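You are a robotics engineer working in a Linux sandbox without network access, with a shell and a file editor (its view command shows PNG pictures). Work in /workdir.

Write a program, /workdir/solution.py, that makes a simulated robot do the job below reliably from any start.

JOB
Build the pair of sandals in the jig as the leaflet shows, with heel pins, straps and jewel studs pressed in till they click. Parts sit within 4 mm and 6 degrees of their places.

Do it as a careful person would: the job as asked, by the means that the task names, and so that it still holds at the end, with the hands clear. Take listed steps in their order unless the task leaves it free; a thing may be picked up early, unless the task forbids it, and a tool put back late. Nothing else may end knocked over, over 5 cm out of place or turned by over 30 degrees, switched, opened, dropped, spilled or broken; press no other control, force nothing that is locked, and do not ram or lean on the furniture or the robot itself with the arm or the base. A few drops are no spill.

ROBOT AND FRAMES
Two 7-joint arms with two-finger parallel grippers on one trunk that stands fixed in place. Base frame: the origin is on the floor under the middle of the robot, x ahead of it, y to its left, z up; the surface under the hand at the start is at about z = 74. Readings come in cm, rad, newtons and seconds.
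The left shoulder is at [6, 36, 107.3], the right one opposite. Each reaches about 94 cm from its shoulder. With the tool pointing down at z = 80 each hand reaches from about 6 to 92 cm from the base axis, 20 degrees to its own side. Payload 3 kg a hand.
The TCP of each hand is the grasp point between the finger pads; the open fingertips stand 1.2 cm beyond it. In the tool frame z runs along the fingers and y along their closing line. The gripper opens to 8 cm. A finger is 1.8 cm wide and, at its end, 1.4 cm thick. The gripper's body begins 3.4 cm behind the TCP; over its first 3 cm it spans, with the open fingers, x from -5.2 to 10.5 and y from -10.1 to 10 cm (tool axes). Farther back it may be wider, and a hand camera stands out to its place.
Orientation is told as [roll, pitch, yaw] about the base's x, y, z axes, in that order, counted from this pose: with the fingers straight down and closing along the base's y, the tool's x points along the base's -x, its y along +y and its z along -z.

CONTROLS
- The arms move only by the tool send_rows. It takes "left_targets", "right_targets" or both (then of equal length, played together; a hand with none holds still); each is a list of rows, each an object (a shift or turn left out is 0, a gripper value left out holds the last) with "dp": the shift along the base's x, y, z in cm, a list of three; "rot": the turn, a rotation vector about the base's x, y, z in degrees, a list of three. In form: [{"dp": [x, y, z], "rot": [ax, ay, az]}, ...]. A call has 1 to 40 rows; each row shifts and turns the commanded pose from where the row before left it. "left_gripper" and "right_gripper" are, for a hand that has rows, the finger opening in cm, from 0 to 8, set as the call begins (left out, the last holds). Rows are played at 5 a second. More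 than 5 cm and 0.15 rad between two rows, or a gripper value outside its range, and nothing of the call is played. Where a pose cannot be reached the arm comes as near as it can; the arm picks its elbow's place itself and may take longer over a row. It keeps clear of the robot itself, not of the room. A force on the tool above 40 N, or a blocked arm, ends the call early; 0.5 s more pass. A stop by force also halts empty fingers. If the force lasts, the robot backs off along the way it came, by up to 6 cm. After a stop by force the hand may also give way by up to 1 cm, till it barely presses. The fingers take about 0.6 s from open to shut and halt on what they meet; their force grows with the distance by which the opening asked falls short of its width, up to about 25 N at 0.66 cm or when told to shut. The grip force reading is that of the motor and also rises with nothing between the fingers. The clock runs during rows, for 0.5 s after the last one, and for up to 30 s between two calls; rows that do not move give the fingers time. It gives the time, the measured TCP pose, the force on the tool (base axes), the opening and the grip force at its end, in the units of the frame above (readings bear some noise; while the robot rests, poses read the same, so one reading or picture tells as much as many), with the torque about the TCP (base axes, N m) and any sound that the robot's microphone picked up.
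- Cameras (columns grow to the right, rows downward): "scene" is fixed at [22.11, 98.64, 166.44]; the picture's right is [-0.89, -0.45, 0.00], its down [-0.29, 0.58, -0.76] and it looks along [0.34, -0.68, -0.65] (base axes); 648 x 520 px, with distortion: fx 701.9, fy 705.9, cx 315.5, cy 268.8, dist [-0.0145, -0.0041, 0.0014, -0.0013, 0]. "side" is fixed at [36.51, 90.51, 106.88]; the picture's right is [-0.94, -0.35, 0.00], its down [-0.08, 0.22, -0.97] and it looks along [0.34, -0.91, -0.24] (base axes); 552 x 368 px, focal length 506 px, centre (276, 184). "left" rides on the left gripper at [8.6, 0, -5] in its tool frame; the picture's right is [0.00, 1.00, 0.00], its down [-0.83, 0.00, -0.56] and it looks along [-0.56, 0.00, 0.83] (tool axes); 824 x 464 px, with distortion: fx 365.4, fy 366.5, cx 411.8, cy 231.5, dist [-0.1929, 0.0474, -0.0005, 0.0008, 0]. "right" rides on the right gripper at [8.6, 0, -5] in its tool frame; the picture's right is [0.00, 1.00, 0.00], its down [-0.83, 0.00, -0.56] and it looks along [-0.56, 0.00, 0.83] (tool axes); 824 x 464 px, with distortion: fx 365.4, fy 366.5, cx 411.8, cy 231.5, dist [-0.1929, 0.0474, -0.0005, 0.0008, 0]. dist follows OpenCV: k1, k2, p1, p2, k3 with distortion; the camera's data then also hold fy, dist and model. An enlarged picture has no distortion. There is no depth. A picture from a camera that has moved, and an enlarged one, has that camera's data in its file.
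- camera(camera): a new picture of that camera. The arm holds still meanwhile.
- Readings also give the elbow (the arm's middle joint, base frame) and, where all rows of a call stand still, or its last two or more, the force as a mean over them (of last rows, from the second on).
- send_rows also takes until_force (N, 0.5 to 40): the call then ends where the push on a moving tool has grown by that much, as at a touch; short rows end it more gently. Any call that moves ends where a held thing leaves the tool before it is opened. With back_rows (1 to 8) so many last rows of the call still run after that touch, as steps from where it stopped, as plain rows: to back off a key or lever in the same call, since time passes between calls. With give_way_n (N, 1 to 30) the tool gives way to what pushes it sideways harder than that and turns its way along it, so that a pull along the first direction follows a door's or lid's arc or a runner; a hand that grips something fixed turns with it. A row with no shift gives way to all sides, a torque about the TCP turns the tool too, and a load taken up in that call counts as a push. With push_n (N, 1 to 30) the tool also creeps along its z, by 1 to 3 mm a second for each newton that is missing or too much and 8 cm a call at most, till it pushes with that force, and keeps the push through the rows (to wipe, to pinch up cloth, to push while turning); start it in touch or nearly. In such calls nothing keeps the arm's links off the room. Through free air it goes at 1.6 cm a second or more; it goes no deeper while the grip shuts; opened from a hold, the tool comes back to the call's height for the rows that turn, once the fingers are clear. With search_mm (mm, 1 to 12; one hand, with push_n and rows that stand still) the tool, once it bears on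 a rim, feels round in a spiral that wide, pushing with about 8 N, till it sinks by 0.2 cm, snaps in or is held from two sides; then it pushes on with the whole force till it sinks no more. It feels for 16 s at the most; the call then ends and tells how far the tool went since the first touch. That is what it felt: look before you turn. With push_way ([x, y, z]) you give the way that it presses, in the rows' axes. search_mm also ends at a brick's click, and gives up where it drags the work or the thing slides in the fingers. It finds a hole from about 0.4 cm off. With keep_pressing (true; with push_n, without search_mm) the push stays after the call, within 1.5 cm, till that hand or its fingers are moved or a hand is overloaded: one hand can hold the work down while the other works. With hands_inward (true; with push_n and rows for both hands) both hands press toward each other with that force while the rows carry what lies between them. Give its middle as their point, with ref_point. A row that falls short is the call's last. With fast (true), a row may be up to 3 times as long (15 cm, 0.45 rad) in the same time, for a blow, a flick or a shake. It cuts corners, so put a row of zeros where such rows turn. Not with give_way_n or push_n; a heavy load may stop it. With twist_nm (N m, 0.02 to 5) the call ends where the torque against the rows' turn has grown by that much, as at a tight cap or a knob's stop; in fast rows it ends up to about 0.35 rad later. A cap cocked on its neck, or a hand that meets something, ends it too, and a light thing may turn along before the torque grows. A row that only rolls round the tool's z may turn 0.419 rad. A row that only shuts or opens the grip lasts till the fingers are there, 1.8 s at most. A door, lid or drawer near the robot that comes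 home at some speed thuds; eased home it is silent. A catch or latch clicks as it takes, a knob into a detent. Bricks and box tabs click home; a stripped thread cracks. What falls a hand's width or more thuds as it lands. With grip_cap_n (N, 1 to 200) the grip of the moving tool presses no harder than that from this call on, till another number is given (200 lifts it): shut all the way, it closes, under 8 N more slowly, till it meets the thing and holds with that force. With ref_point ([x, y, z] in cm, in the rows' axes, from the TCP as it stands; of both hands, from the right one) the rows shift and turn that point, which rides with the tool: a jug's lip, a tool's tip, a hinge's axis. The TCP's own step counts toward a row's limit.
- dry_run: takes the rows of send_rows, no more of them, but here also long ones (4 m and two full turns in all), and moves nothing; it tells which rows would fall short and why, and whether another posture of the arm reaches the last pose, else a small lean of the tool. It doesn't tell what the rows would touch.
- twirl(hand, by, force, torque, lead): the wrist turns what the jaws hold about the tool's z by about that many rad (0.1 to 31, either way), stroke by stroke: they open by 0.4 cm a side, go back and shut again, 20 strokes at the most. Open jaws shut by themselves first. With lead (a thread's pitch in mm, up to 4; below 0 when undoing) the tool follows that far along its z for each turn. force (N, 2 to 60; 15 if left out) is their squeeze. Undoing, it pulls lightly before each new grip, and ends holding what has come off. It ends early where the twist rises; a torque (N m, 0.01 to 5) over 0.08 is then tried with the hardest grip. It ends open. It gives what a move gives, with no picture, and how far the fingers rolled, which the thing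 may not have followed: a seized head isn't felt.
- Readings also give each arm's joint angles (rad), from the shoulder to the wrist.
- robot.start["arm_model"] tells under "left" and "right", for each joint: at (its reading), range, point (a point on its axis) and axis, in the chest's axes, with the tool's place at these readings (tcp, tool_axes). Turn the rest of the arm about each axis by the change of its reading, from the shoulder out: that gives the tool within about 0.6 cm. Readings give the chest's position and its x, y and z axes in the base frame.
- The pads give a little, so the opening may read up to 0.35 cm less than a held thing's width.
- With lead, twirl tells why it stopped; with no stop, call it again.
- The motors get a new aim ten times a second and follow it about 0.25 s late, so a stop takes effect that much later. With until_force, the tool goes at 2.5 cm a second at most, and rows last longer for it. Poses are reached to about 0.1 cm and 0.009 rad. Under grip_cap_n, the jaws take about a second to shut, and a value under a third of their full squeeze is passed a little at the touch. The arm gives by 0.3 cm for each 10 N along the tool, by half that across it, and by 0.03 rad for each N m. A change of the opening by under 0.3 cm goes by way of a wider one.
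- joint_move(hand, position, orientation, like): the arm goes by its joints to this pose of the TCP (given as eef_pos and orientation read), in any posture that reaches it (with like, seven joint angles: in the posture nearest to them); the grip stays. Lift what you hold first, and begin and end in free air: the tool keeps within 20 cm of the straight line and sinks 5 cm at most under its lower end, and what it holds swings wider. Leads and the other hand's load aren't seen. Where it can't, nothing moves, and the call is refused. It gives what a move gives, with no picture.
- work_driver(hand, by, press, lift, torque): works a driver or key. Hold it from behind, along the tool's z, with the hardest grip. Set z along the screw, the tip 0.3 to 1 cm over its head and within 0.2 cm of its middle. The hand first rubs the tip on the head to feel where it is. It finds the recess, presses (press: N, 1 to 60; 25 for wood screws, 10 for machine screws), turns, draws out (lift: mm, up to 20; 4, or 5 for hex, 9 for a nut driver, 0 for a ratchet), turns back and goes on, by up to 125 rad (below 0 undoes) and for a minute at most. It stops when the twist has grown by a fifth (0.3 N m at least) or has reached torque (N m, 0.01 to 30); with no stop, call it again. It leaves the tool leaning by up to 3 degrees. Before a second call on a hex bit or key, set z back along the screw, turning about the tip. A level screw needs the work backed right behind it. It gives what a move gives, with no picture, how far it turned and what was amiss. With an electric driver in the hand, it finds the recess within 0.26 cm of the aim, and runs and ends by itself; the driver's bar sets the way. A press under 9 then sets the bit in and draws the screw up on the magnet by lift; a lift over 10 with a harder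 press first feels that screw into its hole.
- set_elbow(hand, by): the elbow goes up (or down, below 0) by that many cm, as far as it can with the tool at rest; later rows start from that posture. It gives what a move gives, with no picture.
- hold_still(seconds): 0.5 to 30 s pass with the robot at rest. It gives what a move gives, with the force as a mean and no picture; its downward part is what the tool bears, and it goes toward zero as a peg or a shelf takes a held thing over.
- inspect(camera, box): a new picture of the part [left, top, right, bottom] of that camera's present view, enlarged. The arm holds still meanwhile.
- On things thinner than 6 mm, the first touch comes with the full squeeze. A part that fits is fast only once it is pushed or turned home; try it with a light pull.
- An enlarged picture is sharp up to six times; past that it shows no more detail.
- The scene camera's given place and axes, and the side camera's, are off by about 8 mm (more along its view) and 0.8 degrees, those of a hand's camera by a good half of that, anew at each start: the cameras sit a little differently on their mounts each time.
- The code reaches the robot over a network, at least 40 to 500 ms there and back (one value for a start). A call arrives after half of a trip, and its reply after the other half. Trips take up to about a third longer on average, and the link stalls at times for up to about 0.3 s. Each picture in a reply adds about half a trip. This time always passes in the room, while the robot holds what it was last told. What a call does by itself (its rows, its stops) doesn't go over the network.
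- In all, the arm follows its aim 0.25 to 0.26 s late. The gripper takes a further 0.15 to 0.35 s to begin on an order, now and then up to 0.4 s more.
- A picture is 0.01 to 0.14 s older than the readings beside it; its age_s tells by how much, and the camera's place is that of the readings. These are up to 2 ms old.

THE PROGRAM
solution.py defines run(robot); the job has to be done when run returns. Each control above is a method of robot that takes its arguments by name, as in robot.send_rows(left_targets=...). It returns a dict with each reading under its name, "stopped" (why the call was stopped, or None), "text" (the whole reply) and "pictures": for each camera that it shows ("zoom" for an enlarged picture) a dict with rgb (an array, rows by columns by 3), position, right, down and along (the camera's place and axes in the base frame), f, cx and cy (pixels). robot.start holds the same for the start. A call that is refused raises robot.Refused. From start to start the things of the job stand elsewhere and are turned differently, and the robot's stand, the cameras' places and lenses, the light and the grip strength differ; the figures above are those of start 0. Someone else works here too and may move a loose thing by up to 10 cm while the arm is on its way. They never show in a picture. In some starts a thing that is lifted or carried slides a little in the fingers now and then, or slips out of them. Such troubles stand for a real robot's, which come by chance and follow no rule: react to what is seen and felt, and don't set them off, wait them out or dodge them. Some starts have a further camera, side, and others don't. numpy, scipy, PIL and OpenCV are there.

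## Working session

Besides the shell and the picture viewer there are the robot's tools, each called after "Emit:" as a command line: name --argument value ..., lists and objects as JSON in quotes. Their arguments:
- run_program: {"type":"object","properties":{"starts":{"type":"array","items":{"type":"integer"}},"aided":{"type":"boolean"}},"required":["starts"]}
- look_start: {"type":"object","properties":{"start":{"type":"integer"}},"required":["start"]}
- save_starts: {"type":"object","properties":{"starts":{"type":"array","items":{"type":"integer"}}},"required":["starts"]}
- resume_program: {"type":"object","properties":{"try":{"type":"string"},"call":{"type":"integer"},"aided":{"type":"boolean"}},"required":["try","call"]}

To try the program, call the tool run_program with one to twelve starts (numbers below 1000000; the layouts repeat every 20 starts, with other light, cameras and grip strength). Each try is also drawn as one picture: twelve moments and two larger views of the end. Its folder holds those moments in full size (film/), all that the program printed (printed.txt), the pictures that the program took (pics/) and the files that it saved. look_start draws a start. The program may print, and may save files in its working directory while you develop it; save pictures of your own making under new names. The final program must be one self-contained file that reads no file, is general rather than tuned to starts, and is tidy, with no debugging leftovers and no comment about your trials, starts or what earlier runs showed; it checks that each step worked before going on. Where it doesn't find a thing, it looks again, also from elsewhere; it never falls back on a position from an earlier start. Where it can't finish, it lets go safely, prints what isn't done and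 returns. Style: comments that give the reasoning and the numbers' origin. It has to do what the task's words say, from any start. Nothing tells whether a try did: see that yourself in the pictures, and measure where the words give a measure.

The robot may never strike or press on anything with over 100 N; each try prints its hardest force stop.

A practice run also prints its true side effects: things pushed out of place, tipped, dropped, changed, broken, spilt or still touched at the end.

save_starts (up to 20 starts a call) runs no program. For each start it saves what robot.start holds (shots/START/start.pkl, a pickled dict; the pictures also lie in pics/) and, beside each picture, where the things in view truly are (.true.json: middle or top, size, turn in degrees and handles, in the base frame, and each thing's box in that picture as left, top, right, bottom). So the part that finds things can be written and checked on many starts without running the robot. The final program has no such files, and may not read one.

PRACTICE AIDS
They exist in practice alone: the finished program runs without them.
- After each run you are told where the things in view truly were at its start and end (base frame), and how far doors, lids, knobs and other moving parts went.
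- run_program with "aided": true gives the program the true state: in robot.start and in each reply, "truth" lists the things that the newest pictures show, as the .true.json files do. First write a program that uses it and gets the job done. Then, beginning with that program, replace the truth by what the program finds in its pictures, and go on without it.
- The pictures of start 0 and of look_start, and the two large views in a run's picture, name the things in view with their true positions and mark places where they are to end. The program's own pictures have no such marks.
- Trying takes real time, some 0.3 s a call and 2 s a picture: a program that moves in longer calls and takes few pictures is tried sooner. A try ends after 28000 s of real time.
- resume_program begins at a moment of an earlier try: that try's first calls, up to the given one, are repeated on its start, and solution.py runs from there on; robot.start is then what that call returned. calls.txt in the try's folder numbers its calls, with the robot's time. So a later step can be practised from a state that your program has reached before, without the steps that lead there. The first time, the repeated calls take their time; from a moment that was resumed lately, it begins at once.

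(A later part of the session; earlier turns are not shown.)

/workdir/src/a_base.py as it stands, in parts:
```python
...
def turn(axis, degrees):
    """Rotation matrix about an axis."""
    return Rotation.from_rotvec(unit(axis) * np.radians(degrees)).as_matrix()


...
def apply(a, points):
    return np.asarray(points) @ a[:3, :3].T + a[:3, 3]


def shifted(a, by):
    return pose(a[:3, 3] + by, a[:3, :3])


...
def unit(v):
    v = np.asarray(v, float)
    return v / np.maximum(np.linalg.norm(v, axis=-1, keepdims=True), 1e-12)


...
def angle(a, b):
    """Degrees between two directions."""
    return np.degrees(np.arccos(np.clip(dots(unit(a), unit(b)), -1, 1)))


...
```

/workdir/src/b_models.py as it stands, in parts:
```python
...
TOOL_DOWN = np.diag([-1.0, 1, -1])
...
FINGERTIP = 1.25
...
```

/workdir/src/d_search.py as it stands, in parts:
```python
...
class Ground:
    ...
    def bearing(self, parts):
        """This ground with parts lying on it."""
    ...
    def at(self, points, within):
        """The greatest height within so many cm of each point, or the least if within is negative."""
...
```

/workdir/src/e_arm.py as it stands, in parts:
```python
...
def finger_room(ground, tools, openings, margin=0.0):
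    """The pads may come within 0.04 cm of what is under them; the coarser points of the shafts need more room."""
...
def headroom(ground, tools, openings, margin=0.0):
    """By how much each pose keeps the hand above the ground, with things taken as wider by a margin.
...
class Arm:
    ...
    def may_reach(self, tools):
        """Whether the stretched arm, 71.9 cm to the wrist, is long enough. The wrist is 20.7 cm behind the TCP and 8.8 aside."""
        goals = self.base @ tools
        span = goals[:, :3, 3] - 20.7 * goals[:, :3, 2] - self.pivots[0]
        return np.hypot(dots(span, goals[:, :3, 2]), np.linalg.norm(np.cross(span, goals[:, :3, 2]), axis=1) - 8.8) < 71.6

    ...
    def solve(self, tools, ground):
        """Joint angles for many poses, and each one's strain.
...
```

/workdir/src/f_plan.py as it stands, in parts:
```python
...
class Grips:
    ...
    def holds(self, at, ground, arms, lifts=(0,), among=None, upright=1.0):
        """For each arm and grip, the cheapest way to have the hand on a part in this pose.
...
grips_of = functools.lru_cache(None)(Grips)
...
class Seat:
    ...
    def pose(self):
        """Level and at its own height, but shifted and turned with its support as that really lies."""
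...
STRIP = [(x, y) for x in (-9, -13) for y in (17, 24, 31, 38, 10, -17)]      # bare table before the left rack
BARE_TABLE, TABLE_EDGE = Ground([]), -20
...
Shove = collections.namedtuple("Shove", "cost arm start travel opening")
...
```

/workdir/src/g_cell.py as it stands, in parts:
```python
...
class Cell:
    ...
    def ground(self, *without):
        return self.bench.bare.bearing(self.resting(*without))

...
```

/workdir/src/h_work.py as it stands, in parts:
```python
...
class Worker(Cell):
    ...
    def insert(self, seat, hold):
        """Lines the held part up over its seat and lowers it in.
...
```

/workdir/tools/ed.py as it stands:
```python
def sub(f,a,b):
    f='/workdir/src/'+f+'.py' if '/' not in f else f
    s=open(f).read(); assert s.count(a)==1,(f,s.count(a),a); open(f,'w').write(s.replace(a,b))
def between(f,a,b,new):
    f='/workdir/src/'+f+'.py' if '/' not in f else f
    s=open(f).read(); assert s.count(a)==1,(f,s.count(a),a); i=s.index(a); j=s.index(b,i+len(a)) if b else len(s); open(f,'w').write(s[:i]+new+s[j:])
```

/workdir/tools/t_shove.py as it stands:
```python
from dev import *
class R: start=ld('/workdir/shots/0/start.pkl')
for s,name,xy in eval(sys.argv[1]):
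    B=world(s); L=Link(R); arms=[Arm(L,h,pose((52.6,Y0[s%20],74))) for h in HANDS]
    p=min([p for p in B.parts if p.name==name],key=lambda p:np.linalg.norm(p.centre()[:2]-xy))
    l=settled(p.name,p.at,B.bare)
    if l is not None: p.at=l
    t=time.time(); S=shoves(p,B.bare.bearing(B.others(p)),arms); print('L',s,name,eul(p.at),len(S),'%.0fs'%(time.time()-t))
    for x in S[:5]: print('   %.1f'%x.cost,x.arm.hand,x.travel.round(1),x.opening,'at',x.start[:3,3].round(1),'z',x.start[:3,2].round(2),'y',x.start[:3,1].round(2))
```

```bash
cd /workdir/tools && cat > /tmp/e3.py <<'E'
import sys; sys.path.insert(0,'/workdir/tools')
from ed import *
between('f_plan','Shove = collections.namedtuple(','','''Shove = collections.namedtuple("Shove", "cost arm start travel opening")
# The shut fingers or one of the open ones: the opening, and the middle of the tip that shoves.
SHOVERS = ((0, (0, 0, FINGERTIP)), (8, (0, 4.6, FINGERTIP)))


def first_touches(part, way, ground, arm, opening, fingertip):
    """Poses, drawn at random, from which a fingertip meets a part within 3 cm of going one way, and their costs.

    The hand is as low as it can be. The less it leans, the lower it meets the part, and the nearer to its middle, the better.
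    """
    random, count = np.random.default_rng(0), 60000
    tools = np.tile(np.eye(4), (count, 1, 1))
    tools[:, :3, :3] = Rotation.from_euler("ZYZ", random.random((count, 3)) * (360, 58, 360), degrees=True).as_matrix() @ TOOL_DOWN
    middle = apply(part.at, part.shape.middle)
    back, beside = random.uniform(0, 1.8 - ((part.points() - middle) @ way).min(), count), random.uniform(-1.3, 1.3, count)
    tools[:, :3, 3] = middle - np.outer(back, way) + np.outer(beside, np.cross(Z, way)) - tools[:, :3, :3] @ fingertip
    kept = np.nonzero(arm.may_reach(shifted(pose(), Z) @ tools))[0][:2500]
    tools, beside, alone = tools[kept], beside[kept], BARE_TABLE.bearing([part])
    tools[:, 2, 3] -= headroom(ground.bearing([part]), tools, opening, 0.1)
    bites = -np.array([finger_room(alone, pose(distance * way) @ tools, opening) for distance in (1, 2, 3)])
    height = (tools[:, :3, :3] @ fingertip + tools[:, :3, 3])[:, 2] - part.points()[:, 2].min()
    costs = (angle(tools[:, :3, 2], -Z) / 45) ** 2 + np.abs(beside) + height
    fine = (bites.max(axis=0) > 0.4) & (height < 1.5)
    return tools[fine], costs[fine]


def ease_of_picking(part, at, ground, arms):
    """What it would cost to pick a part up from about this pose; the more ways there are, the better."""
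    for grips in (grips_of(part.name, False), grips_of(part.name, True)):
        costs = [hold.cost + grips.costs[hold.number] for hold in grips.holds(at, ground, arms).values()]
        if costs:
            return np.median(sorted(costs)[:9]) + 4 / len(costs)
    return 20 + np.linalg.norm(at[:2, 3] - (STRIP[1][0], STRIP[1][1] * np.sign(at[1, 3])))      # at least nearer to the free strip


def shoves(part, ground, arms):
    """Ways to shove a part along what it lies on to a better place, best first."""
    found, points = [], part.points()
    for heading, arm, (opening, fingertip) in itertools.product(range(0, 360, 20), arms, SHOVERS):
        way, tools = turn(Z, heading) @ X, None
        for distance in range(1, 12):
            moved = points + distance * way
            if (ground.at(moved, 0.1) > moved[:, 2] + 0.15).any() or moved[:, 0].min() < TABLE_EDGE + 4:
                break
            if tools is None:
                tools, costs = first_touches(part, way, ground, arm, opening, fingertip)
            free = headroom(ground, pose((distance + 1) * way) @ tools, opening, 0.1) > -0.02
            tools, costs = tools[free], costs[free]
            if distance in (3, 7, 11) and len(tools):
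                total = costs + np.maximum(*(arm.solve(pose(d * way) @ tools, ground)[1] for d in (0, distance + 1)))
                total += 0.7 * (headroom(ground, tools, opening, 0.6) < -0.02) + 0.08 * distance
                found.append(Shove(total.min(), arm, tools[total.argmin()], (distance + 1) * way, opening))
    onward = functools.lru_cache(None)(lambda *travel: ease_of_picking(part, shifted(part.at, travel - unit(travel)), ground, arms))
    return sorted((shove._replace(cost=shove.cost + onward(*shove.travel)) for shove in found if np.isfinite(shove.cost)),
                  key=lambda shove: shove.cost)
''')
E
python /tmp/e3.py; OMP_NUM_THREADS=1 python t_shove.py "[(5,'heel tip',(41.7,29.7)),(18,'heel tip',(41.3,28.1)),(8,'shank',(3.6,40.7))]"
```

```text
L 5 heel tip [41.74 29.69  0.    0.    0.   51.64] 10 58s
   6.6 left [-7.5  2.7  0. ] 8 at [41.3 33.8  2.3] z [ 0.63  0.12 -0.77] y [ 0.17 -0.99 -0.02]
   7.4 left [-3.8  1.4  0. ] 8 at [41.3 33.8  2.3] z [ 0.63  0.12 -0.77] y [ 0.17 -0.99 -0.02]
   9.6 left [-3.1 -2.6  0. ] 8 at [41.3 36.3  2.2] z [ 0.64  0.21 -0.73] y [ 0.34 -0.94  0.03]
   10.7 left [-2.  -3.5  0. ] 8 at [40.6 36.8  1.7] z [ 0.58  0.02 -0.81] y [ 0.13 -0.99  0.07]
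   73.0 left [-0.7 -3.9  0. ] 8 at [39.6 37.7  1.8] z [ 0.51  0.19 -0.84] y [ 0.25 -0.97 -0.07]
L 18 heel tip [41.28 28.08  0.    0.    0.   34.43] 4 49s
   14.2 left [-3.1 -2.6  0. ] 8 at [41.  35.   1.7] z [ 0.58  0.02 -0.81] y [ 0.13 -0.99  0.07]
   73.8 left [ 0.7 -3.9  0. ] 8 at [39.6 36.1  1.6] z [ 0.51 -0.01 -0.86] y [-0.08 -1.   -0.03]
   76.3 left [-0.7 -3.9  0. ] 0 at [40.5 31.8  2. ] z [ 0.55 -0.41 -0.73] y [-0.67 -0.73 -0.09]
   76.3 left [ 0.7 -3.9  0. ] 0 at [39.4 31.4  2. ] z [ 0.55 -0.41 -0.73] y [-0.67 -0.73 -0.09]
L 8 shank [   7.15   40.83    0.59   -0.    -17.63 -178.04] 19 49s
   2.7 left [8. 0. 0.] 8 at [ 5.9 41.2  2.7] z [ 0.05 -0.05 -1.  ] y [-1.   -0.02 -0.05]
   2.9 left [12.  0.  0.] 8 at [ 5.9 41.2  2.7] z [ 0.05 -0.05 -1.  ] y [-1.   -0.02 -0.05]
   3.2 left [8. 0. 0.] 0 at [-0.6 40.6  2.2] z [ 0.02 -0.03 -1.  ] y [-0.86 -0.51 -0.  ]
   3.4 left [-12.   0.   0.] 8 at [ 2.  40.6  3. ] z [-0.11  0.16 -0.98] y [ 0.99  0.03 -0.11]
   3.5 left [12.  0.  0.] 0 at [-0.6 40.6  2.2] z [ 0.02 -0.03 -1.  ] y [-0.86 -0.51 -0.  ]
```

```bash
cd /workdir && wc -l src/*.py tools/x_dev.py && cat src/h_work.py
```

```text
   200 src/a_base.py
   168 src/b_models.py
   349 src/c_vision.py
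   424 src/d_search.py
   350 src/e_arm.py
   383 src/f_plan.py
   188 src/g_cell.py
   277 src/h_work.py
   173 src/i_job.py
   137 tools/x_dev.py
  2649 total


# ---------------------------------------------------------------- handling a part

JIG_SHAPE = Shape(JIG + STEEL, step=0.15)
HOVER = 1.6     # cm between a part and its support while the two are measured


class Shifted(Trouble):
    def __init__(self, seat):
        super().__init__(f"the {seat} doesn't lie as it did")
        self.seat = seat


class Worker(Cell):
    """Picks parts up, passes them on, lays them aside, seats them and presses them home."""

    def __init__(self, robot):
        super().__init__(robot)
        self.seats = []
        for step, side in itertools.product(STEPS, HANDS):
            self.seats.append(Seat(step, side, self.seats))

    def table_holds(self, part, grips, ground, arm, among=None, lifts=(0, 0.1, 0.25)):
        """For each grip, the best way for an arm to lay a part on the table; what it then takes to seat it counts too."""
        usual, result = grips_of(part.name), {}
        seats = [seat.usual_holds(self.bench.bare, self.arms) for seat in self.seats if seat.name == part.name and not seat.part]
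        numbers = np.unique([number for puts in seats for _, number in puts]).astype(int)
        for cost, at in table_spots(part, ground, arm.hand):
            holds = grips.holds(at, ground, [arm], lifts, among)
            picks = usual.holds(at, ground, self.arms, among=numbers) if holds and len(numbers) else {}
            onward = min([plan.cost for puts in seats for plan in usual.plans(picks, puts)] + [7])
            for key, hold in holds.items():
                total = hold.cost + cost + 0.6 * onward
                if key not in result or total < result[key].cost:
                    result[key] = hold._replace(cost=total)
        return result

    def pick(self, part, hold):
        arm = hold.arm
        self.go(arm, shifted(hold.tool @ pose(-RUN_IN * Z), 3 * Z), hold.opening)
        tool = self.confirm(part, arm) @ hold.tool
        self.close_on(part, hold, tool)
        if arm.follow([shifted(arm.tool(), 2.2 * Z)], 0.5, until_force=15) and arm.tool()[2, 3] < tool[2, 3] + 1.5:
            self.let_go(arm, hold.opening)
            raise Trouble(f"the {part.name} is caught on something")
        view = arm.look(apply(arm.tool() @ arm.load.at, part.shape.hull))
        if self.measure_load(arm, [view], inverse(hold.square) @ hold.grip) < 0.35:
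            arm.feel(tool, TOUCH)
            self.let_go(arm, hold.opening)
            raise Trouble(f"the {part.name} isn't in the hand as it should be")

    def confirm(self, part, arm):
        """Checks from just above it that a part still lies as it did; returns the small shift in its reading."""
        view = arm.look(apply(part.at, part.shape.hull))
        blockers = self.bench.blockers(self.resting(part), part.centre())
        _, score, visible = fit(part.shape, part.at, [view], NARROWING[2:], slack(0.08, 1.5), blockers)
        reading = self.bench.read_again(part, part.views[:3] + [view])
        new = twin(part.shape, reading.at, part.at)
        if (score < 0.45 and visible > 0.2) or apart(part.shape, part.at, new) > 0.4:
            raise Trouble(f"the {part.name} doesn't lie as it did")
        change, part.at = new @ inverse(part.at), new
        return change

    def close_on(self, part, hold, tool):
        """Brings the open fingers round a part and shuts them. They may touch what it lies on."""
        arm = hold.arm
        arm.move([tool @ pose(-RUN_IN * Z)], 1.5)
        if arm.feel(tool, TOUCH):
            short = max(apply(inverse(arm.tool()), tool[:3, 3])[2], 0)
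            tool = tool @ pose(-(short + 0.03) * Z)
            x, y, z = apply(inverse(tool), part.points()).T
            between = (np.abs(x) < 0.9) & (np.abs(y) < hold.width / 2 + 0.3)
            if short > 0.4 or not (between & (z < FINGERTIP - 0.2)).any():       # less than that slips out
                self.rise(arm, RUN_IN - short)
                raise Trouble(f"the hand met something on its way to the {part.name}")
        arm.settle(tool)
        arm.follow([], opening=0, rest=3)
        skew = angle(hold.grip[:3, 1], hold.square[:3, 1])        # a skewed part gets narrower if it turns square
        if not hold.width - 0.45 - skew / 25 < arm.read("opening") < hold.width + 0.3 + skew / 100:
            arm.follow([], opening=max(hold.opening, arm.read("opening") + 0.5), rest=3)
            self.rise(arm, RUN_IN)
            raise Trouble(f"the fingers didn't close on the {part.name} as they should")
        arm.load = Load(part, inverse(arm.tool()) @ part.at, arm.read("opening") + 0.1)

    def let_go(self, arm, opening):
        """Opens the fingers and takes them away; the part stays where the hand had it."""
        part = arm.load.part
        part.at, part.checks, arm.load = arm.tool() @ arm.load.at, 0, None
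        part.doubt()
        arm.follow([], opening=max(opening, arm.read("opening") + 0.5), rest=3)
        self.rise(arm, RUN_IN)

    def measure_load(self, arm, views, square=pose()):
        """Finds how a part really sits in the hand, and tells how much of its outline bears that out.

        If it isn't as expected it has turned square to the pads, slid along them or turned about the closing line.
        """
        part, tool = arm.load.part, arm.tool()
        blockers = self.bench.blockers(self.resting(), tool[:3, 3]) + [a.triangles() for a in self.arms]
        starts = [pose()] + [blend(pose(), square, 0.5), square] * (not np.allclose(square, pose()))
        slips = [pose(rotation=turn(Y, degrees)) for degrees in (7, -7, 15, -15, 30, -30)]
        slips += [pose(shift) for shift in (0.8 * Z, 0.8 * X, -0.8 * X, -0.8 * Z)]
        known, best = slack((0.4, 0.15, 0.4), (4, 10, 4), tool[:3, :3]), None
        for number, slip in enumerate(starts + slips, 1):
            found = fit(part.shape, tool @ slip @ arm.load.at, views, NARROWING[1:], known, blockers, tool[:3, 3])
            if best is None or found[1] > best[1] + 0.05:
                best = found
            if best[1] > SEEN and number >= len(starts):
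                break
        if best[1] > 0.35:
            part.at = twin(part.shape, best[0], tool @ arm.load.at)
            arm.load = arm.load._replace(at=inverse(tool) @ part.at)
        return best[1]

    def lay_down(self, arm):
        """Lowers the held part till it touches the bare table, or till the fingers all but do, and lets go."""
        part, ground = arm.load.part, self.ground()
        grips = grips_of(part.name).only(arm.load)
        holds = self.table_holds(part, grips, ground, arm, lifts=(0, 0.1, 0.25, 0.5, 1, 2))
        if holds:
            tool = min(holds.values(), key=lambda hold: hold.cost).tool
        else:       # no stance suits the way it is held, so it goes down as it hangs
            spots = [(x, y * SIDE[arm.hand], 0) for x, y in STRIP]
            tools = np.array([pose(spot, arm.tool()[:3, :3]) for spot in spots])
            points = placed(tools, apply(arm.load.at, part.shape.points))
            tool = tools[(ground.at(points, SPARE).max(axis=1) + (points[..., 0].min(axis=1) < TABLE_EDGE + 2)).argmin()]
        opening, points = min(arm.load.width + 2 * GAP, 8), apply(tool @ arm.load.at, part.shape.points)
        tool = shifted(tool, -Z * min((points[:, 2] - ground.at(points, 0)).min(), headroom(ground, tool[None], opening)[0]))
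        self.go(arm, shifted(tool, 2 * Z))
        arm.feel(tool, 3)
        self.let_go(arm, opening)
        level = settled(part.name, part.at, self.ground(part))
        part.at, part.laid = part.at if level is None else level, part.laid + 1

    def pass_on(self, plan):
        """One hand holds the part out, and the other takes it."""
        giver, taker, part = plan.pick.arm, plan.put.arm, plan.pick.arm.load.part
        self.park(taker)
        self.go(giver, twin(part.shape, plan.meeting, plan.meeting @ plan.pick.grip @ giver.load.at) @ inverse(giver.load.at))
        take = plan.meeting @ plan.put.grip
        self.approach(taker, take @ pose(-6 * Z), plan.put.opening)
        try:
            hull = apply(giver.tool() @ giver.load.at, part.shape.hull)
            if self.measure_load(giver, [arm.look(hull) for arm in self.arms]) < 0.4:
                raise Trouble(f"the {part.name} isn't in the hand as it should be")
            self.close_on(part, plan.put, twin(part.shape, part.at, plan.meeting) @ plan.put.grip)
        except Trouble:
            taker.move([take @ pose(-14 * Z)], 2)
            raise
        giver.load = None
        giver.follow([], opening=plan.pick.width + 2 * GAP, rest=3)
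        giver.move([giver.tool() @ pose(-3 * Z)], 1)
        giver.move([giver.tool() @ pose(-9 * Z)])
        self.park(giver)
        if self.measure_load(taker, [taker.look(apply(part.at, part.shape.hull))]) < 0.35:
            raise Trouble(f"the {part.name} isn't in the hand as it should be")

    def approach(self, arm, goal, opening):
        """Goes to a pose close to the other hand, the last stretch along the fingers."""
        path = arm.route(goal @ pose(-9 * Z), self.ground(), self.other(arm).tool())
        if not path:
            raise Trouble(f"there is no clear way for the {arm.hand} hand")
        arm.move(path + [goal], opening=opening)

    def aim(self, seat, hold, height):
        """The tool's pose that has the held part so high over its seat."""
        load = hold.arm.load
        return shifted(twin(load.part.shape, seat.pose(), hold.tool @ load.at), height * Z) @ inverse(load.at)

    def least_height(self, seat, hold):
        """How near to its seat the hand can bring a part, as it now holds it, and still open."""
        tool, load = self.aim(seat, hold, 0), hold.arm.load
        room = min(headroom(self.ground(), tool[None], opening)[0] for opening in (load.width, hold.opening))
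        if -room > seat.step.lifts[-1] + 0.16:
            raise Trouble(f"the fingers would be in the way of the {load.part.name}")
        return max(seat.step.lifts[0], -room - 0.04)

    def surroundings(self, seat):
        """The support's edges within 5 cm of a seat."""
        edges = apply(seat.support.part.at, seat.support.part.shape.edge) if seat.support else JIG_SHAPE.edge
        return edges[np.linalg.norm(edges - seat.nominal[:3, 3], axis=1) < 5]

    def watch(self, arm, seat, part):
        """Has the other hand's camera look at a part and its seat, crosswise to this hand's own camera."""
        wanted = np.r_[apply(part.at, part.shape.edge[::1 + len(part.shape.edge) // 300]), self.surroundings(seat)[::2] + 0.05 * Z]
        blockers = self.bench.blockers(self.resting(part), part.centre()) + [arm.triangles()]
        self.take_vantage(self.other(arm), wanted, blockers, [(arm.tool() @ CAMERA)[:3, 3]], (32, 40), (45, 57, 68), (1, 1, 0))

    def measure_both(self, seat, arm):
        """Measures a part and its support in the same two pictures, so that the cameras' errors cancel."""
        part, support = arm.load.part, seat.support.part if seat.support else None
        part.at = arm.tool() @ arm.load.at
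        focus = np.r_[apply(part.at, part.shape.hull), self.surroundings(seat)]
        views = [a.look(focus, 0.7) for a in self.arms]
        if self.measure_load(arm, views) < 0.4:
            raise Trouble(f"the {part.name} isn't in the hand as it should be")
        blockers = self.bench.blockers(self.resting(support), seat.nominal[:3, 3]) + [a.triangles() for a in self.arms]
        blockers.append(part.triangles())
        if support:
            at, score, _ = fit(support.shape, support.at, views, NARROWING[2:], slack(0.12, (0.3, 0.3, 1.5)), blockers,
                               seat.nominal[:3, 3])
            if score < 0.35:
                raise Shifted(seat.support)
            support.at = at
        else:
            seat.jig = fit(JIG_SHAPE, pose(), views, NARROWING[3:], slack(0.06, 0.05), blockers[1:], seat.nominal[:3, 3])[0]
        return views

    def insert(self, seat, hold):
        """Lines the held part up over its seat and lowers it in.

        Once it is in its holes it is never drawn back: it would lift what it sticks in.
        """
        arm, part, step = hold.arm, hold.arm.load.part, seat.step
        self.least_height(seat, hold)
        self.go(arm, self.aim(seat, hold, step.entry + HOVER))
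        part.at = arm.tool() @ arm.load.at
        self.watch(arm, seat, part)
        stuck = None
        for _ in range(5):
            try:
                self.measure_both(seat, arm)
            except Shifted:
                if stuck is not None:       # the support has come up with it
                    arm.feel(stuck, TOUCH)
                    self.let_go(arm, hold.opening)
                raise
            above, ready = (self.aim(seat, hold, step.entry + height) for height in (HOVER, 0.3))
            if arm.misses(above) > 0.5:
                arm.move([above], 1)
                continue
            lift = self.least_height(seat, hold)
            arm.move([ready], 0.8)
            arm.settle(ready)
            for force in (TOUCH, 15):
                arm.follow([self.aim(seat, hold, lift - 0.04)], max(0.12, step.entry / 20), until_force=force)
                height = (arm.tool() @ arm.load.at - seat.pose())[2, 3]
                entered = height < max(lift + 0.2, step.entry - step.guide)
                if not entered or height < lift + 0.5:
                    break
            if entered:
                return self.let_go(arm, hold.opening)
            stuck = arm.tool()
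            arm.move([above], 0.6)
        raise Trouble(f"the {part.name} won't go in")

    def inspect_seat(self, seat, part):
        """Reads a part in its seat anew, as both cameras see it."""
        views = [arm.look(apply(part.at, part.shape.hull), 1.5) for arm in self.arms]
        blockers = self.bench.blockers(self.resting(part), part.centre()) + [arm.triangles() for arm in self.arms]
        place = twin(part.shape, seat.pose(), part.at)
        at, score, _ = max((fit(part.shape, start, views, NARROWING[1:], slack(0.3, 3), blockers)
                            for start in (place, blend(place, part.at, 0.5), part.at)), key=lambda found: found[1])
        if score < 0.45:
            raise Trouble(f"the {part.name} isn't in its place")
        part.at, part.views = twin(part.shape, at, place), views

    def press(self, arm, seat, part, forces):
        """Presses on a part with the shut fingers, harder by steps till it clicks."""
        crown = part.shape.skin[np.hypot(*part.shape.skin[:, :2].T) < 0.6, 2].max()
        top, ground = apply(part.at, crown * Z), self.ground(part)
        home = np.r_[top[:2], seat.nominal[2, 3] + crown + FINGERTIP]
        tools = np.array([pose(home, turn(Z, heading) @ TOOL_DOWN) for heading in range(-165, 181, 15)])
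        joints, strain = arm.solve(tools, ground)
        cost = strain + 0.3 * np.abs(joints - arm.read("joint angles")).max(axis=1)
        cost += 10 * (headroom(ground, tools, 0, 0.3) < 0.1) + 10 * (hands_gap(tools, self.other(arm).tool()) < 2)
        tool = tools[cost.argmin()]
        above = shifted(tool, Z * (part.points()[:, 2].max() + FINGERTIP + 0.7 - home[2]))
        self.go(arm, shifted(above, 1.5 * Z), 0)
        arm.move([above], 1)
        arm.follow([shifted(tool, -0.3 * Z)], 0.2, until_force=TOUCH)
        for force in forces:
            arm.follow([], rest=10, push_n=force)
        arm.move([shifted(arm.tool(), 4.5 * Z)], 1.5)
        arm.follow([], opening=8, rest=2)
        self.watch(arm, seat, part)
```

```bash
cd /workdir && cat src/i_job.py && cat tools/x_dev.py
```

```text
# ---------------------------------------------------------------- the order of the work

def on_jig(part):
    """Whether a part lies on the jig, or so near that it would be in the way of the fingers."""
    x, y, _ = part.points().T
    return ((x > -5) & (x < 22) & (np.abs(y) < 11)).any()


class Job(Worker):
    """Fills the seats in the leaflet's order, and makes good what goes wrong on the way."""

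    def begin(self):
        views = self.survey()
        self.calibrate(views)
        self.take_stock(views, *AREA)

    def work(self):
        """Makes one move after another; after a setback it first finds out how things stand."""
        setbacks = 0
        while setbacks < 20:
            try:
                self.put_right()
                seat = next((seat for seat in self.seats if not seat.part), None)
                if seat is None:
                    return
                self.advance(seat)
            except (Trouble, self.link.robot.Refused) as trouble:
                print("Setback:", trouble)
                setbacks += 1
                self.take_note(trouble)

    def take_note(self, trouble):
        """What falls may knock the top part off a stack, and what has shifted takes along what lies on it."""
        if isinstance(trouble, Dropped):
            self.bench.parts.remove(trouble.arm.load.part)
            self.lost.append(trouble.arm.tool()[:3, 3])
            trouble.arm.load = None
            for side in HANDS:
                self.reopen([seat for seat in self.seats if seat.side == side and seat.part][-1:])
        if isinstance(trouble, Shifted):
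            self.reopen([seat for seat in self.seats[self.seats.index(trouble.seat):] if seat.side == trouble.seat.side])

    def reopen(self, seats):
        """Has the parts in these seats looked at again, unless a pin holds them together."""
        for seat in seats:
            if seat.part and not any(s.part and s.side == seat.side and s.name == "pin" for s in self.seats):
                seat.part.fitted, seat.part.checks = False, 0
                seat.part.doubt()
                seat.part = None

    def put_right(self):
        """Frees the hands, looks at whatever may no longer be where it was, and finishes what stands in a seat."""
        for arm in sorted(self.arms, key=lambda arm: bool(arm.load)):
            self.lay_down(arm) if arm.load else self.rise(arm)
        self.examine_unclear()
        self.find_lost()
        for seat, part in itertools.product(self.seats, self.loose()):
            if seat.is_next() and not part.fitted and seat.takes(part) and part.checks < (5 if seat.name in SNAPS else 2):
                self.finish(seat, part, self.arms[HANDS.index(seat.side)])

    def advance(self, seat):
        """One move toward filling a seat."""
        parts = [part for part in self.loose() if part.name == seat.name]
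        if not parts:
            self.bench.phantoms.clear()
            self.take_stock(self.survey(), *AREA)
            if seat.name not in [part.name for part in self.loose()]:
                raise Trouble(f"no {seat.name} is to be seen")
            return
        part = max(parts, key=lambda p: 100 * on_jig(p) + SIDE[seat.side] * p.centre()[1])
        in_the_way = [other for other in self.loose() if other is not part and on_jig(other)]
        if in_the_way:
            self.move_part(max(in_the_way, key=lambda p: p.points()[:, 2].max()))
        else:
            self.move_part(part, seat)

    def move_part(self, part, seat=None, waiting=()):
        """Takes a part to its seat, or aside if there is none; or first takes away a part that is in its way."""
        if not part.examined and part.name in ("shank", "stud"):     # the overview shows too little of them
            return self.examine(part)
        neighbours = sorted((p for p in self.loose() if p is not part and p not in waiting),
                            key=lambda p: cKDTree(p.points()).query(part.points()[::5])[0].min())[:4]
        for other in neighbours:
            points = part.points()
            if (BARE_TABLE.bearing([other]).at(points, 0) > points[:, 2] + 0.5).mean() > 0.02:
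                return self.move_part(other, None, (*waiting, part))
        for skewed in (False, True):
            for plan, goal in self.plans(part, seat, skewed)[:5]:
                if self.within_reach(plan):
                    return self.carry_out(part, plan, goal)
            for without in [[other] for other in neighbours] + [neighbours]:
                if without and self.plans(part, seat, skewed, without):
                    return self.move_part(without[0], None, (*waiting, part))
        raise Trouble(f"the hands can't get at the {part.name}")

    def plans(self, part, seat, skewed, without=()):
        """The ways to move a part, best first, each with the seat at which it ends, if it does.

        How a part will sit in a skewed grip isn't known beforehand, so with one it is only laid aside.
        """
        grips, ground = grips_of(part.name, skewed), self.ground(part, *without)
        picks = grips.holds(part.at, ground, self.arms)
        for key, hold in picks.items():
            repeats = sum(np.abs(hold.grip - grip).max() < 0.5 for grip in part.failures)
            picks[key] = hold._replace(cost=hold.cost + 0.7 * repeats)
        plans, puts = [], {}
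        if seat and not skewed:
            puts = grips.holds(seat.pose(), ground, self.arms, seat.step.lifts, upright=3)
            plans = [(plan.cost, plan, seat) for plan in grips.plans(picks, puts)]
            if not puts:
                return []
        if min([plan[0] for plan in plans], default=np.inf) > 4:
            for arm in self.arms:
                among = np.array([hold.number for hold in grips.cheapest(picks, arm, 50)], int)
                aside = self.table_holds(part, grips, self.ground(*without), arm, among) if len(among) else {}
                plans += [(plan.cost + 2 + 3 * part.laid, plan, None) for plan in grips.plans(picks, aside)]
                if puts and len(among):
                    plans += [(plan.cost + 2.5, plan, seat) for plan in grips.handovers(picks, puts, arm, self.other(arm), ground)]
        kept = []
        for _, plan, goal in sorted(plans, key=lambda plan: plan[0]):
            if all(plan.pick.arm is not k.pick.arm or np.linalg.norm(turn_between(plan.pick.tool, k.pick.tool)) > 0.2 for k, _ in kept):
                kept.append((plan, goal))
        return kept[:8]

    def within_reach(self, plan):
        """Asks the robot whether the arm can follow the whole way; its own choice of posture decides that."""
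        arm, ground = plan.pick.arm, self.ground()
        self.park(self.other(arm))
        end = plan.put.tool if plan.meeting is None else plan.meeting @ plan.pick.grip
        there, onward = (arm.any_route(goal, ground, self.other(arm).tool(), start)[0]
                         for start, goal in ((None, plan.pick.tool), (plan.pick.tool, end)))
        return bool(there and onward) and arm.can_follow(there + onward)

    def carry_out(self, part, plan, seat):
        part.failures.append(plan.pick.grip)
        try:
            self.pick(part, plan.pick)
        finally:
            part.doubt()
        if plan.meeting is not None:
            self.pass_on(plan)
        if seat:
            self.insert(seat, plan.put)
            self.inspect_seat(seat, part)
            self.finish(seat, part, plan.put.arm)
        else:
            self.lay_down(plan.put.arm)
        part.failures.pop()

    def finish(self, seat, part, arm):
        """Presses a part that stands in its seat home, if it is one that clicks or isn't quite down, and checks it."""
        part.checks += 1
        part.doubt()
        if not seat.takes(part):
            raise Trouble(f"the {part.name} lies beside its place")
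        if seat.name in SNAPS or seat.error(part)[1] > 0.15:
            self.press(arm, seat, part, (12, 20, 30) if seat.name in SNAPS else (8,))
            self.inspect_seat(seat, part)
        beside, above = seat.error(part)
        if beside > 0.35 or above > 0.2:
            raise Trouble(f"the {part.name} isn't down in its place")
        seat.part, part.fitted = part, True
        print("Done:", seat)


def run(robot):
    job = Job(robot)
    job.begin()
    job.work()
    for arm in job.arms:
        job.park(arm)
# ======================= development wrapper (never in the final file)
import os as _os, json as _json, pickle as _pk, time as _time, traceback as _tb
try:
    import threadpoolctl as _tp; _tp.threadpool_limits(1)
except Exception: pass
cv2.setNumThreads(1)
np.set_printoptions(precision=2, suppress=True, linewidth=200)
_CFG = {}
class _D: calls = 0; t = 0; f = None; nview = 0; t0 = _time.time(); job = None
def _log(*a):
    _D.f.write('%4d %4.0f %4.0f ' % (_D.calls, _D.t, _time.time() - _D.t0) + ' '.join(str(x) for x in a) + '\n'); _D.f.flush()
def _eul(M): return np.r_[M[:3, 3], Rotation.from_matrix(M[:3, :3]).as_euler('xyz', degrees=True)].round(2)
def _six(M): return np.r_[M[:3, 3], np.degrees(Rotation.from_matrix(M[:3, :3]).as_rotvec())].round(2)
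class _Robot:
    def __init__(s, r): s._r = r; s.start = r.start; s.Refused = r.Refused
    def __getattr__(s, n):
        f = getattr(s._r, n)
        def g(**k):
            _D.calls += 1
            try: r = f(**k)
            except s._r.Refused as e: _log('   REFUSED', n, e); raise
            _D.t = r.get('time_s', _D.t)
            extra = {a: b for a, b in r.items() if a not in s._known and not a.startswith(('left', 'right')) and n != 'dry_run'}
            if n == 'send_rows':
                h = 'left' if 'left_targets' in k else 'right'
                if r['stopped'] or extra or any(x in k for x in ('until_force', 'push_n')) or _CFG.get('verbose'):
                    _log('      rows', h, len(k[h + '_targets']), {a: b for a, b in k.items() if 'targets' not in a}, 'stop:', r['stopped'] and r['stopped'].replace("; the commanded pose now lies on the row's line, as far along as the tool got", '').replace('the force on the tool changed by as much as was asked', 'TOUCH'), 'F', r[h + '_wrist_force'], 'op', r[h + '_opening'], {a: b for a, b in extra.items() if not a.startswith('stopped in')}, (r['text'].split('time_s')[0][-300:].strip(), r[h + '_eef_pos']) if 'push_n' in k else '')
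            if n == 'dry_run' and 'every row' not in r['text']: _log('      dry', r['text'])
            if r.get('truth'): s.truth = r['truth']
            return r
        return g
    _known = {'stopped', 'text', 'time_s', 'chest position', 'chest axes', 'truth', 'pictures'}
def _vid(v):
    if not hasattr(v, 'file'):
        _D.nview += 1; v.file = _os.path.abspath('v%03d.pkl' % _D.nview)
    if not _os.path.exists(v.file):
        d = dict(v.__dict__, levels={}, coats={}, votes=None); d['rgb'] = cv2.imencode('.png', v.rgb, [cv2.IMWRITE_PNG_COMPRESSION, 1])[1]; d['valid'] = np.packbits(v.valid)
        _pk.dump(d, open(v.file, 'wb'))
    return v.file
def _vload(f, cache={}):
    if f not in cache:
        v = View.__new__(View); v.__dict__.update(_pk.load(open(f, 'rb'))); v.rgb = cv2.imdecode(v.rgb, 1)
        v.valid = np.unpackbits(v.valid)[:v.rgb.size // 3].reshape(v.rgb.shape[:2]); cache[f] = v
    return cache[f]
def _pd(p): return dict({k: v for k, v in p.__dict__.items() if k != 'shape'}, views=[_vid(v) for v in p.views])
def _pl(d):
    p = Part(d['name'], d['at']); p.__dict__.update(d); p.views = [_vload(f) for f in d['views']]; return p
def _save(j):
    ix = j.bench.parts.index
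    d = dict(calls=_D.calls, start=j.link.robot.start, readings={k: v for k, v in j.link.readings.items() if k != 'pictures'}, leaf=j.bench.clutter[-1], parts=[_pd(p) for p in j.bench.parts],
             phantoms=[_pd(p) for p in j.bench.phantoms], job={k: v for k, v in j.__dict__.items() if k not in ('link', 'bench', 'arms', 'seats')},
             arms=[dict(base=a.base, mount=a.mount, cast=a.cast, offsets=a.offsets, pictured=a.pictured, load=a.load and (ix(a.load.part),) + tuple(a.load[1:])) for a in j.arms],
             seats=[dict({k: v for k, v in s.__dict__.items() if k not in ('step', 'support', 'nominal', 'earlier', 'usual')}, part=s.part and ix(s.part)) for s in j.seats])
    st = _os.path.abspath('start.pkl')
    if not _os.path.exists(st): _pk.dump(d['start'], open(st, 'wb'))
    d['start'] = st; _pk.dump(d, open('ck%04d.pkl' % _D.calls, 'wb'))
def _load(robot, f):
    d = _pk.load(open(f, 'rb')); robot.start = _pk.load(open(d['start'], 'rb'))
    global find_bench
    keep, find_bench = find_bench, lambda *a: (pose(), 1)
    j = Job(robot); find_bench = keep
    j.link.readings = d['readings']; j.bench.put_up(d['leaf']); j.__dict__.update(d['job'])
    j.bench.parts = [_pl(p) for p in d['parts']]; j.bench.phantoms = [_pl(p) for p in d['phantoms']]
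    for a, x in zip(j.arms, d['arms']):
        a.__dict__.update(x); a.load = x['load'] and Load(j.bench.parts[x['load'][0]], *x['load'][1:])
    for s, x in zip(j.seats, d['seats']):
        s.__dict__.update(x); s.part = None if x['part'] is None else j.bench.parts[x['part']]
    _D.calls = d['calls']; return j
def _hd(h): return '%s w%.1f/%.1f th%d lean%d yaw%d c%.1f' % (h.arm.hand[0], h.width, h.opening, angle(h.grip[:3, 2], -Z), angle(h.tool[:3, 2], -Z), _eul(h.tool @ pose(rotation=TOOL_DOWN))[5], h.cost)
def _wrap(cls, name, before=None, after=None):
    f = getattr(cls, name)
    def g(self, *a, **k):
        c = before(self, *a, **k) if before else None
        r = f(self, *a, **k)
        if after: after(self, r, c, *a, **k)
        return r
    setattr(cls, name, g)
class _Stop(Exception): pass
def _ck(j):
    _save(j)
    if sum(s.part is not None for s in j.seats) >= _CFG.get('seats', 99) or _D.setbacks >= _CFG.get('setbacks', 99) or _time.time() - _D.t0 > _CFG.get('seconds', 1e9): raise _Stop
def _items(name, items):
    _pk.dump(items, open('o%04d_%s.pkl' % (_D.calls, name), 'wb'))
def _install():
    _D.setbacks = 0
    global print
    _p = print
    def print(*a):
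        _log('##', *a); _D.setbacks += a[0].startswith('Setback')
        if not a[0].startswith('Done'): _p(_D.calls, *a)
    _wrap(Job, 'put_right', _ck)
    _wrap(Arm, 'look', None, lambda s, r, c, *a, **k: (setattr(_D, 'last', (getattr(_D, 'last', []) + [r])[-4:]), s.mount[0, 3] and _vid(r)))
    _wrap(Cell, 'calibrate', None, lambda s, r, c, v: _log('calibrated', [_vid(x)[-8:-4] for x in v][::21], [(_six(a.base), _six(a.mount)) for a in s.arms], 'leaf', s.bench.clutter[-1][0, :, 1].mean().round(1)))
    _wrap(Bench, 'search', lambda s, *a: len(s.parts), lambda s, r, c, v, lo, hi: _log('search', lo, hi, [_vid(x)[-8:-4] for x in v][-4:], ''.join('\n          + %s %s %.2f' % (p.name, _eul(p.at), p.score) for p in s.parts[c:]), 'missing', s.missing(), [(p.name, p.centre().round(), round(p.score, 2)) for p in r[:4]]))
    def ex(s, r, c, p):
        _log('examined', c, '->', p.name, _eul(p.at), '%.2f' % p.score, p in s.bench.parts, [_vid(v)[-8:-4] for v in _D.last[-3:]]); _items('examine', ([_vid(v) for v in p.views], [(p.name, p.at)]))
    _wrap(Cell, 'examine', lambda s, p: '%s %s %.2f' % (p.name, _eul(p.at), p.score), ex)
    _wrap(Job, 'carry_out', lambda s, p, pl, seat: _log('PLAN', p.name, _eul(p.at), '->', seat, '%.1f' % pl.cost, _hd(pl.pick), '|', _hd(pl.put), '' if pl.meeting is None else 'HANDOVER %s' % _eul(pl.meeting)))
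    def cf(s, r, c, p, arm):
        _log('   confirm', (_six(p.at @ inverse(c))[3:]), (p.at - c)[:3, 3]); _items('confirm', ([_vid(_D.last[-1])], [(p.name, p.at)]))
    _wrap(Worker, 'confirm', lambda s, p, arm: p.at.copy(), cf)
    _wrap(Worker, 'close_on', None, lambda s, r, c, p, h, t: _log('   closed', h.arm.read('opening'), 'of %.2f' % h.width, 'grip', h.arm.read('gripper_force'), 'off', _six(inverse(t) @ h.arm.tool())))
    def ml(s, r, c, arm, views, *a):
        _log('   load %.2f' % r, (arm.load.at - c)[:3, 3], _six(arm.load.at @ inverse(c))[3:], [_vid(v)[-8:-4] for v in views]); _items('load', ([_vid(v) for v in views], [(arm.load.part.name, arm.tool() @ arm.load.at)]))
    _wrap(Worker, 'measure_load', lambda s, arm, v, *a: arm.load.at.copy(), ml)
    def mb(s, r, c, seat, arm):
        sp = seat.support and seat.support.part
        _log('   support', _eul(sp.at) if sp else _six(seat.jig), 'part', _eul(arm.load.part.at)); _items('both', ([_vid(v) for v in r], [(arm.load.part.name, arm.load.part.at)] + ([(sp.name, sp.at)] if sp else [('jig', seat.jig)])))
    _wrap(Worker, 'measure_both', None, mb)
    _wrap(Worker, 'let_go', lambda s, arm, o: _log('   let go at', _eul(arm.tool() @ arm.load.at)))
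    def ins(s, r, c, seat, p):
        _log('   seat', np.round(seat.error(p), 2), _eul(p.at), 'wanted', _eul(seat.pose())); _items('seat', ([_vid(v) for v in p.views], [(p.name, p.at)]))
    _wrap(Worker, 'inspect_seat', None, ins)
    _wrap(Worker, 'press', None, lambda s, r, c, *a: _log('   pressed', s.link.clicks))
    if _CFG.get('verbose'):
        _wrap(Arm, 'follow', None, lambda s, r, c, path, *a, **k: path and _log('         arrival', _six(inverse(path[-1]) @ s.tool())))
    global fit
    _fit = fit
    if _CFG.get('fits'):
        def fit(shape, *a, **k):
            r = _fit(shape, *a, **k)
            who = __import__('sys')._getframe(1).f_code.co_name
            if who not in ('judge', 'find_leaflet'): _log('         fit', who, '%.2f %.2f' % r[1:])
            return r
_real_run = run
def run(robot):
    _CFG.update(_json.load(open('/workdir/devcfg.json'))); _D.f = open('log.txt', 'w'); _install(); robot = _Robot(robot)
    try:
        if _CFG.get('resume'):
            j = _load(robot, _CFG['resume'])
            if _CFG.get('code'): exec(open(_CFG['code']).read(), dict(globals(), j=j, robot=robot)); return
            j.work()
            for arm in j.arms: j.park(arm)
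        else: _real_run(robot)
    except _Stop: _log('stopped by config')
    except Exception: _log(_tb.format_exc()); print('CRASH', _tb.format_exc()[-600:])
    _log('end, cpu %.0f' % _time.process_time(), 'rss', __import__('resource').getrusage(0).ru_maxrss // 1000)
```

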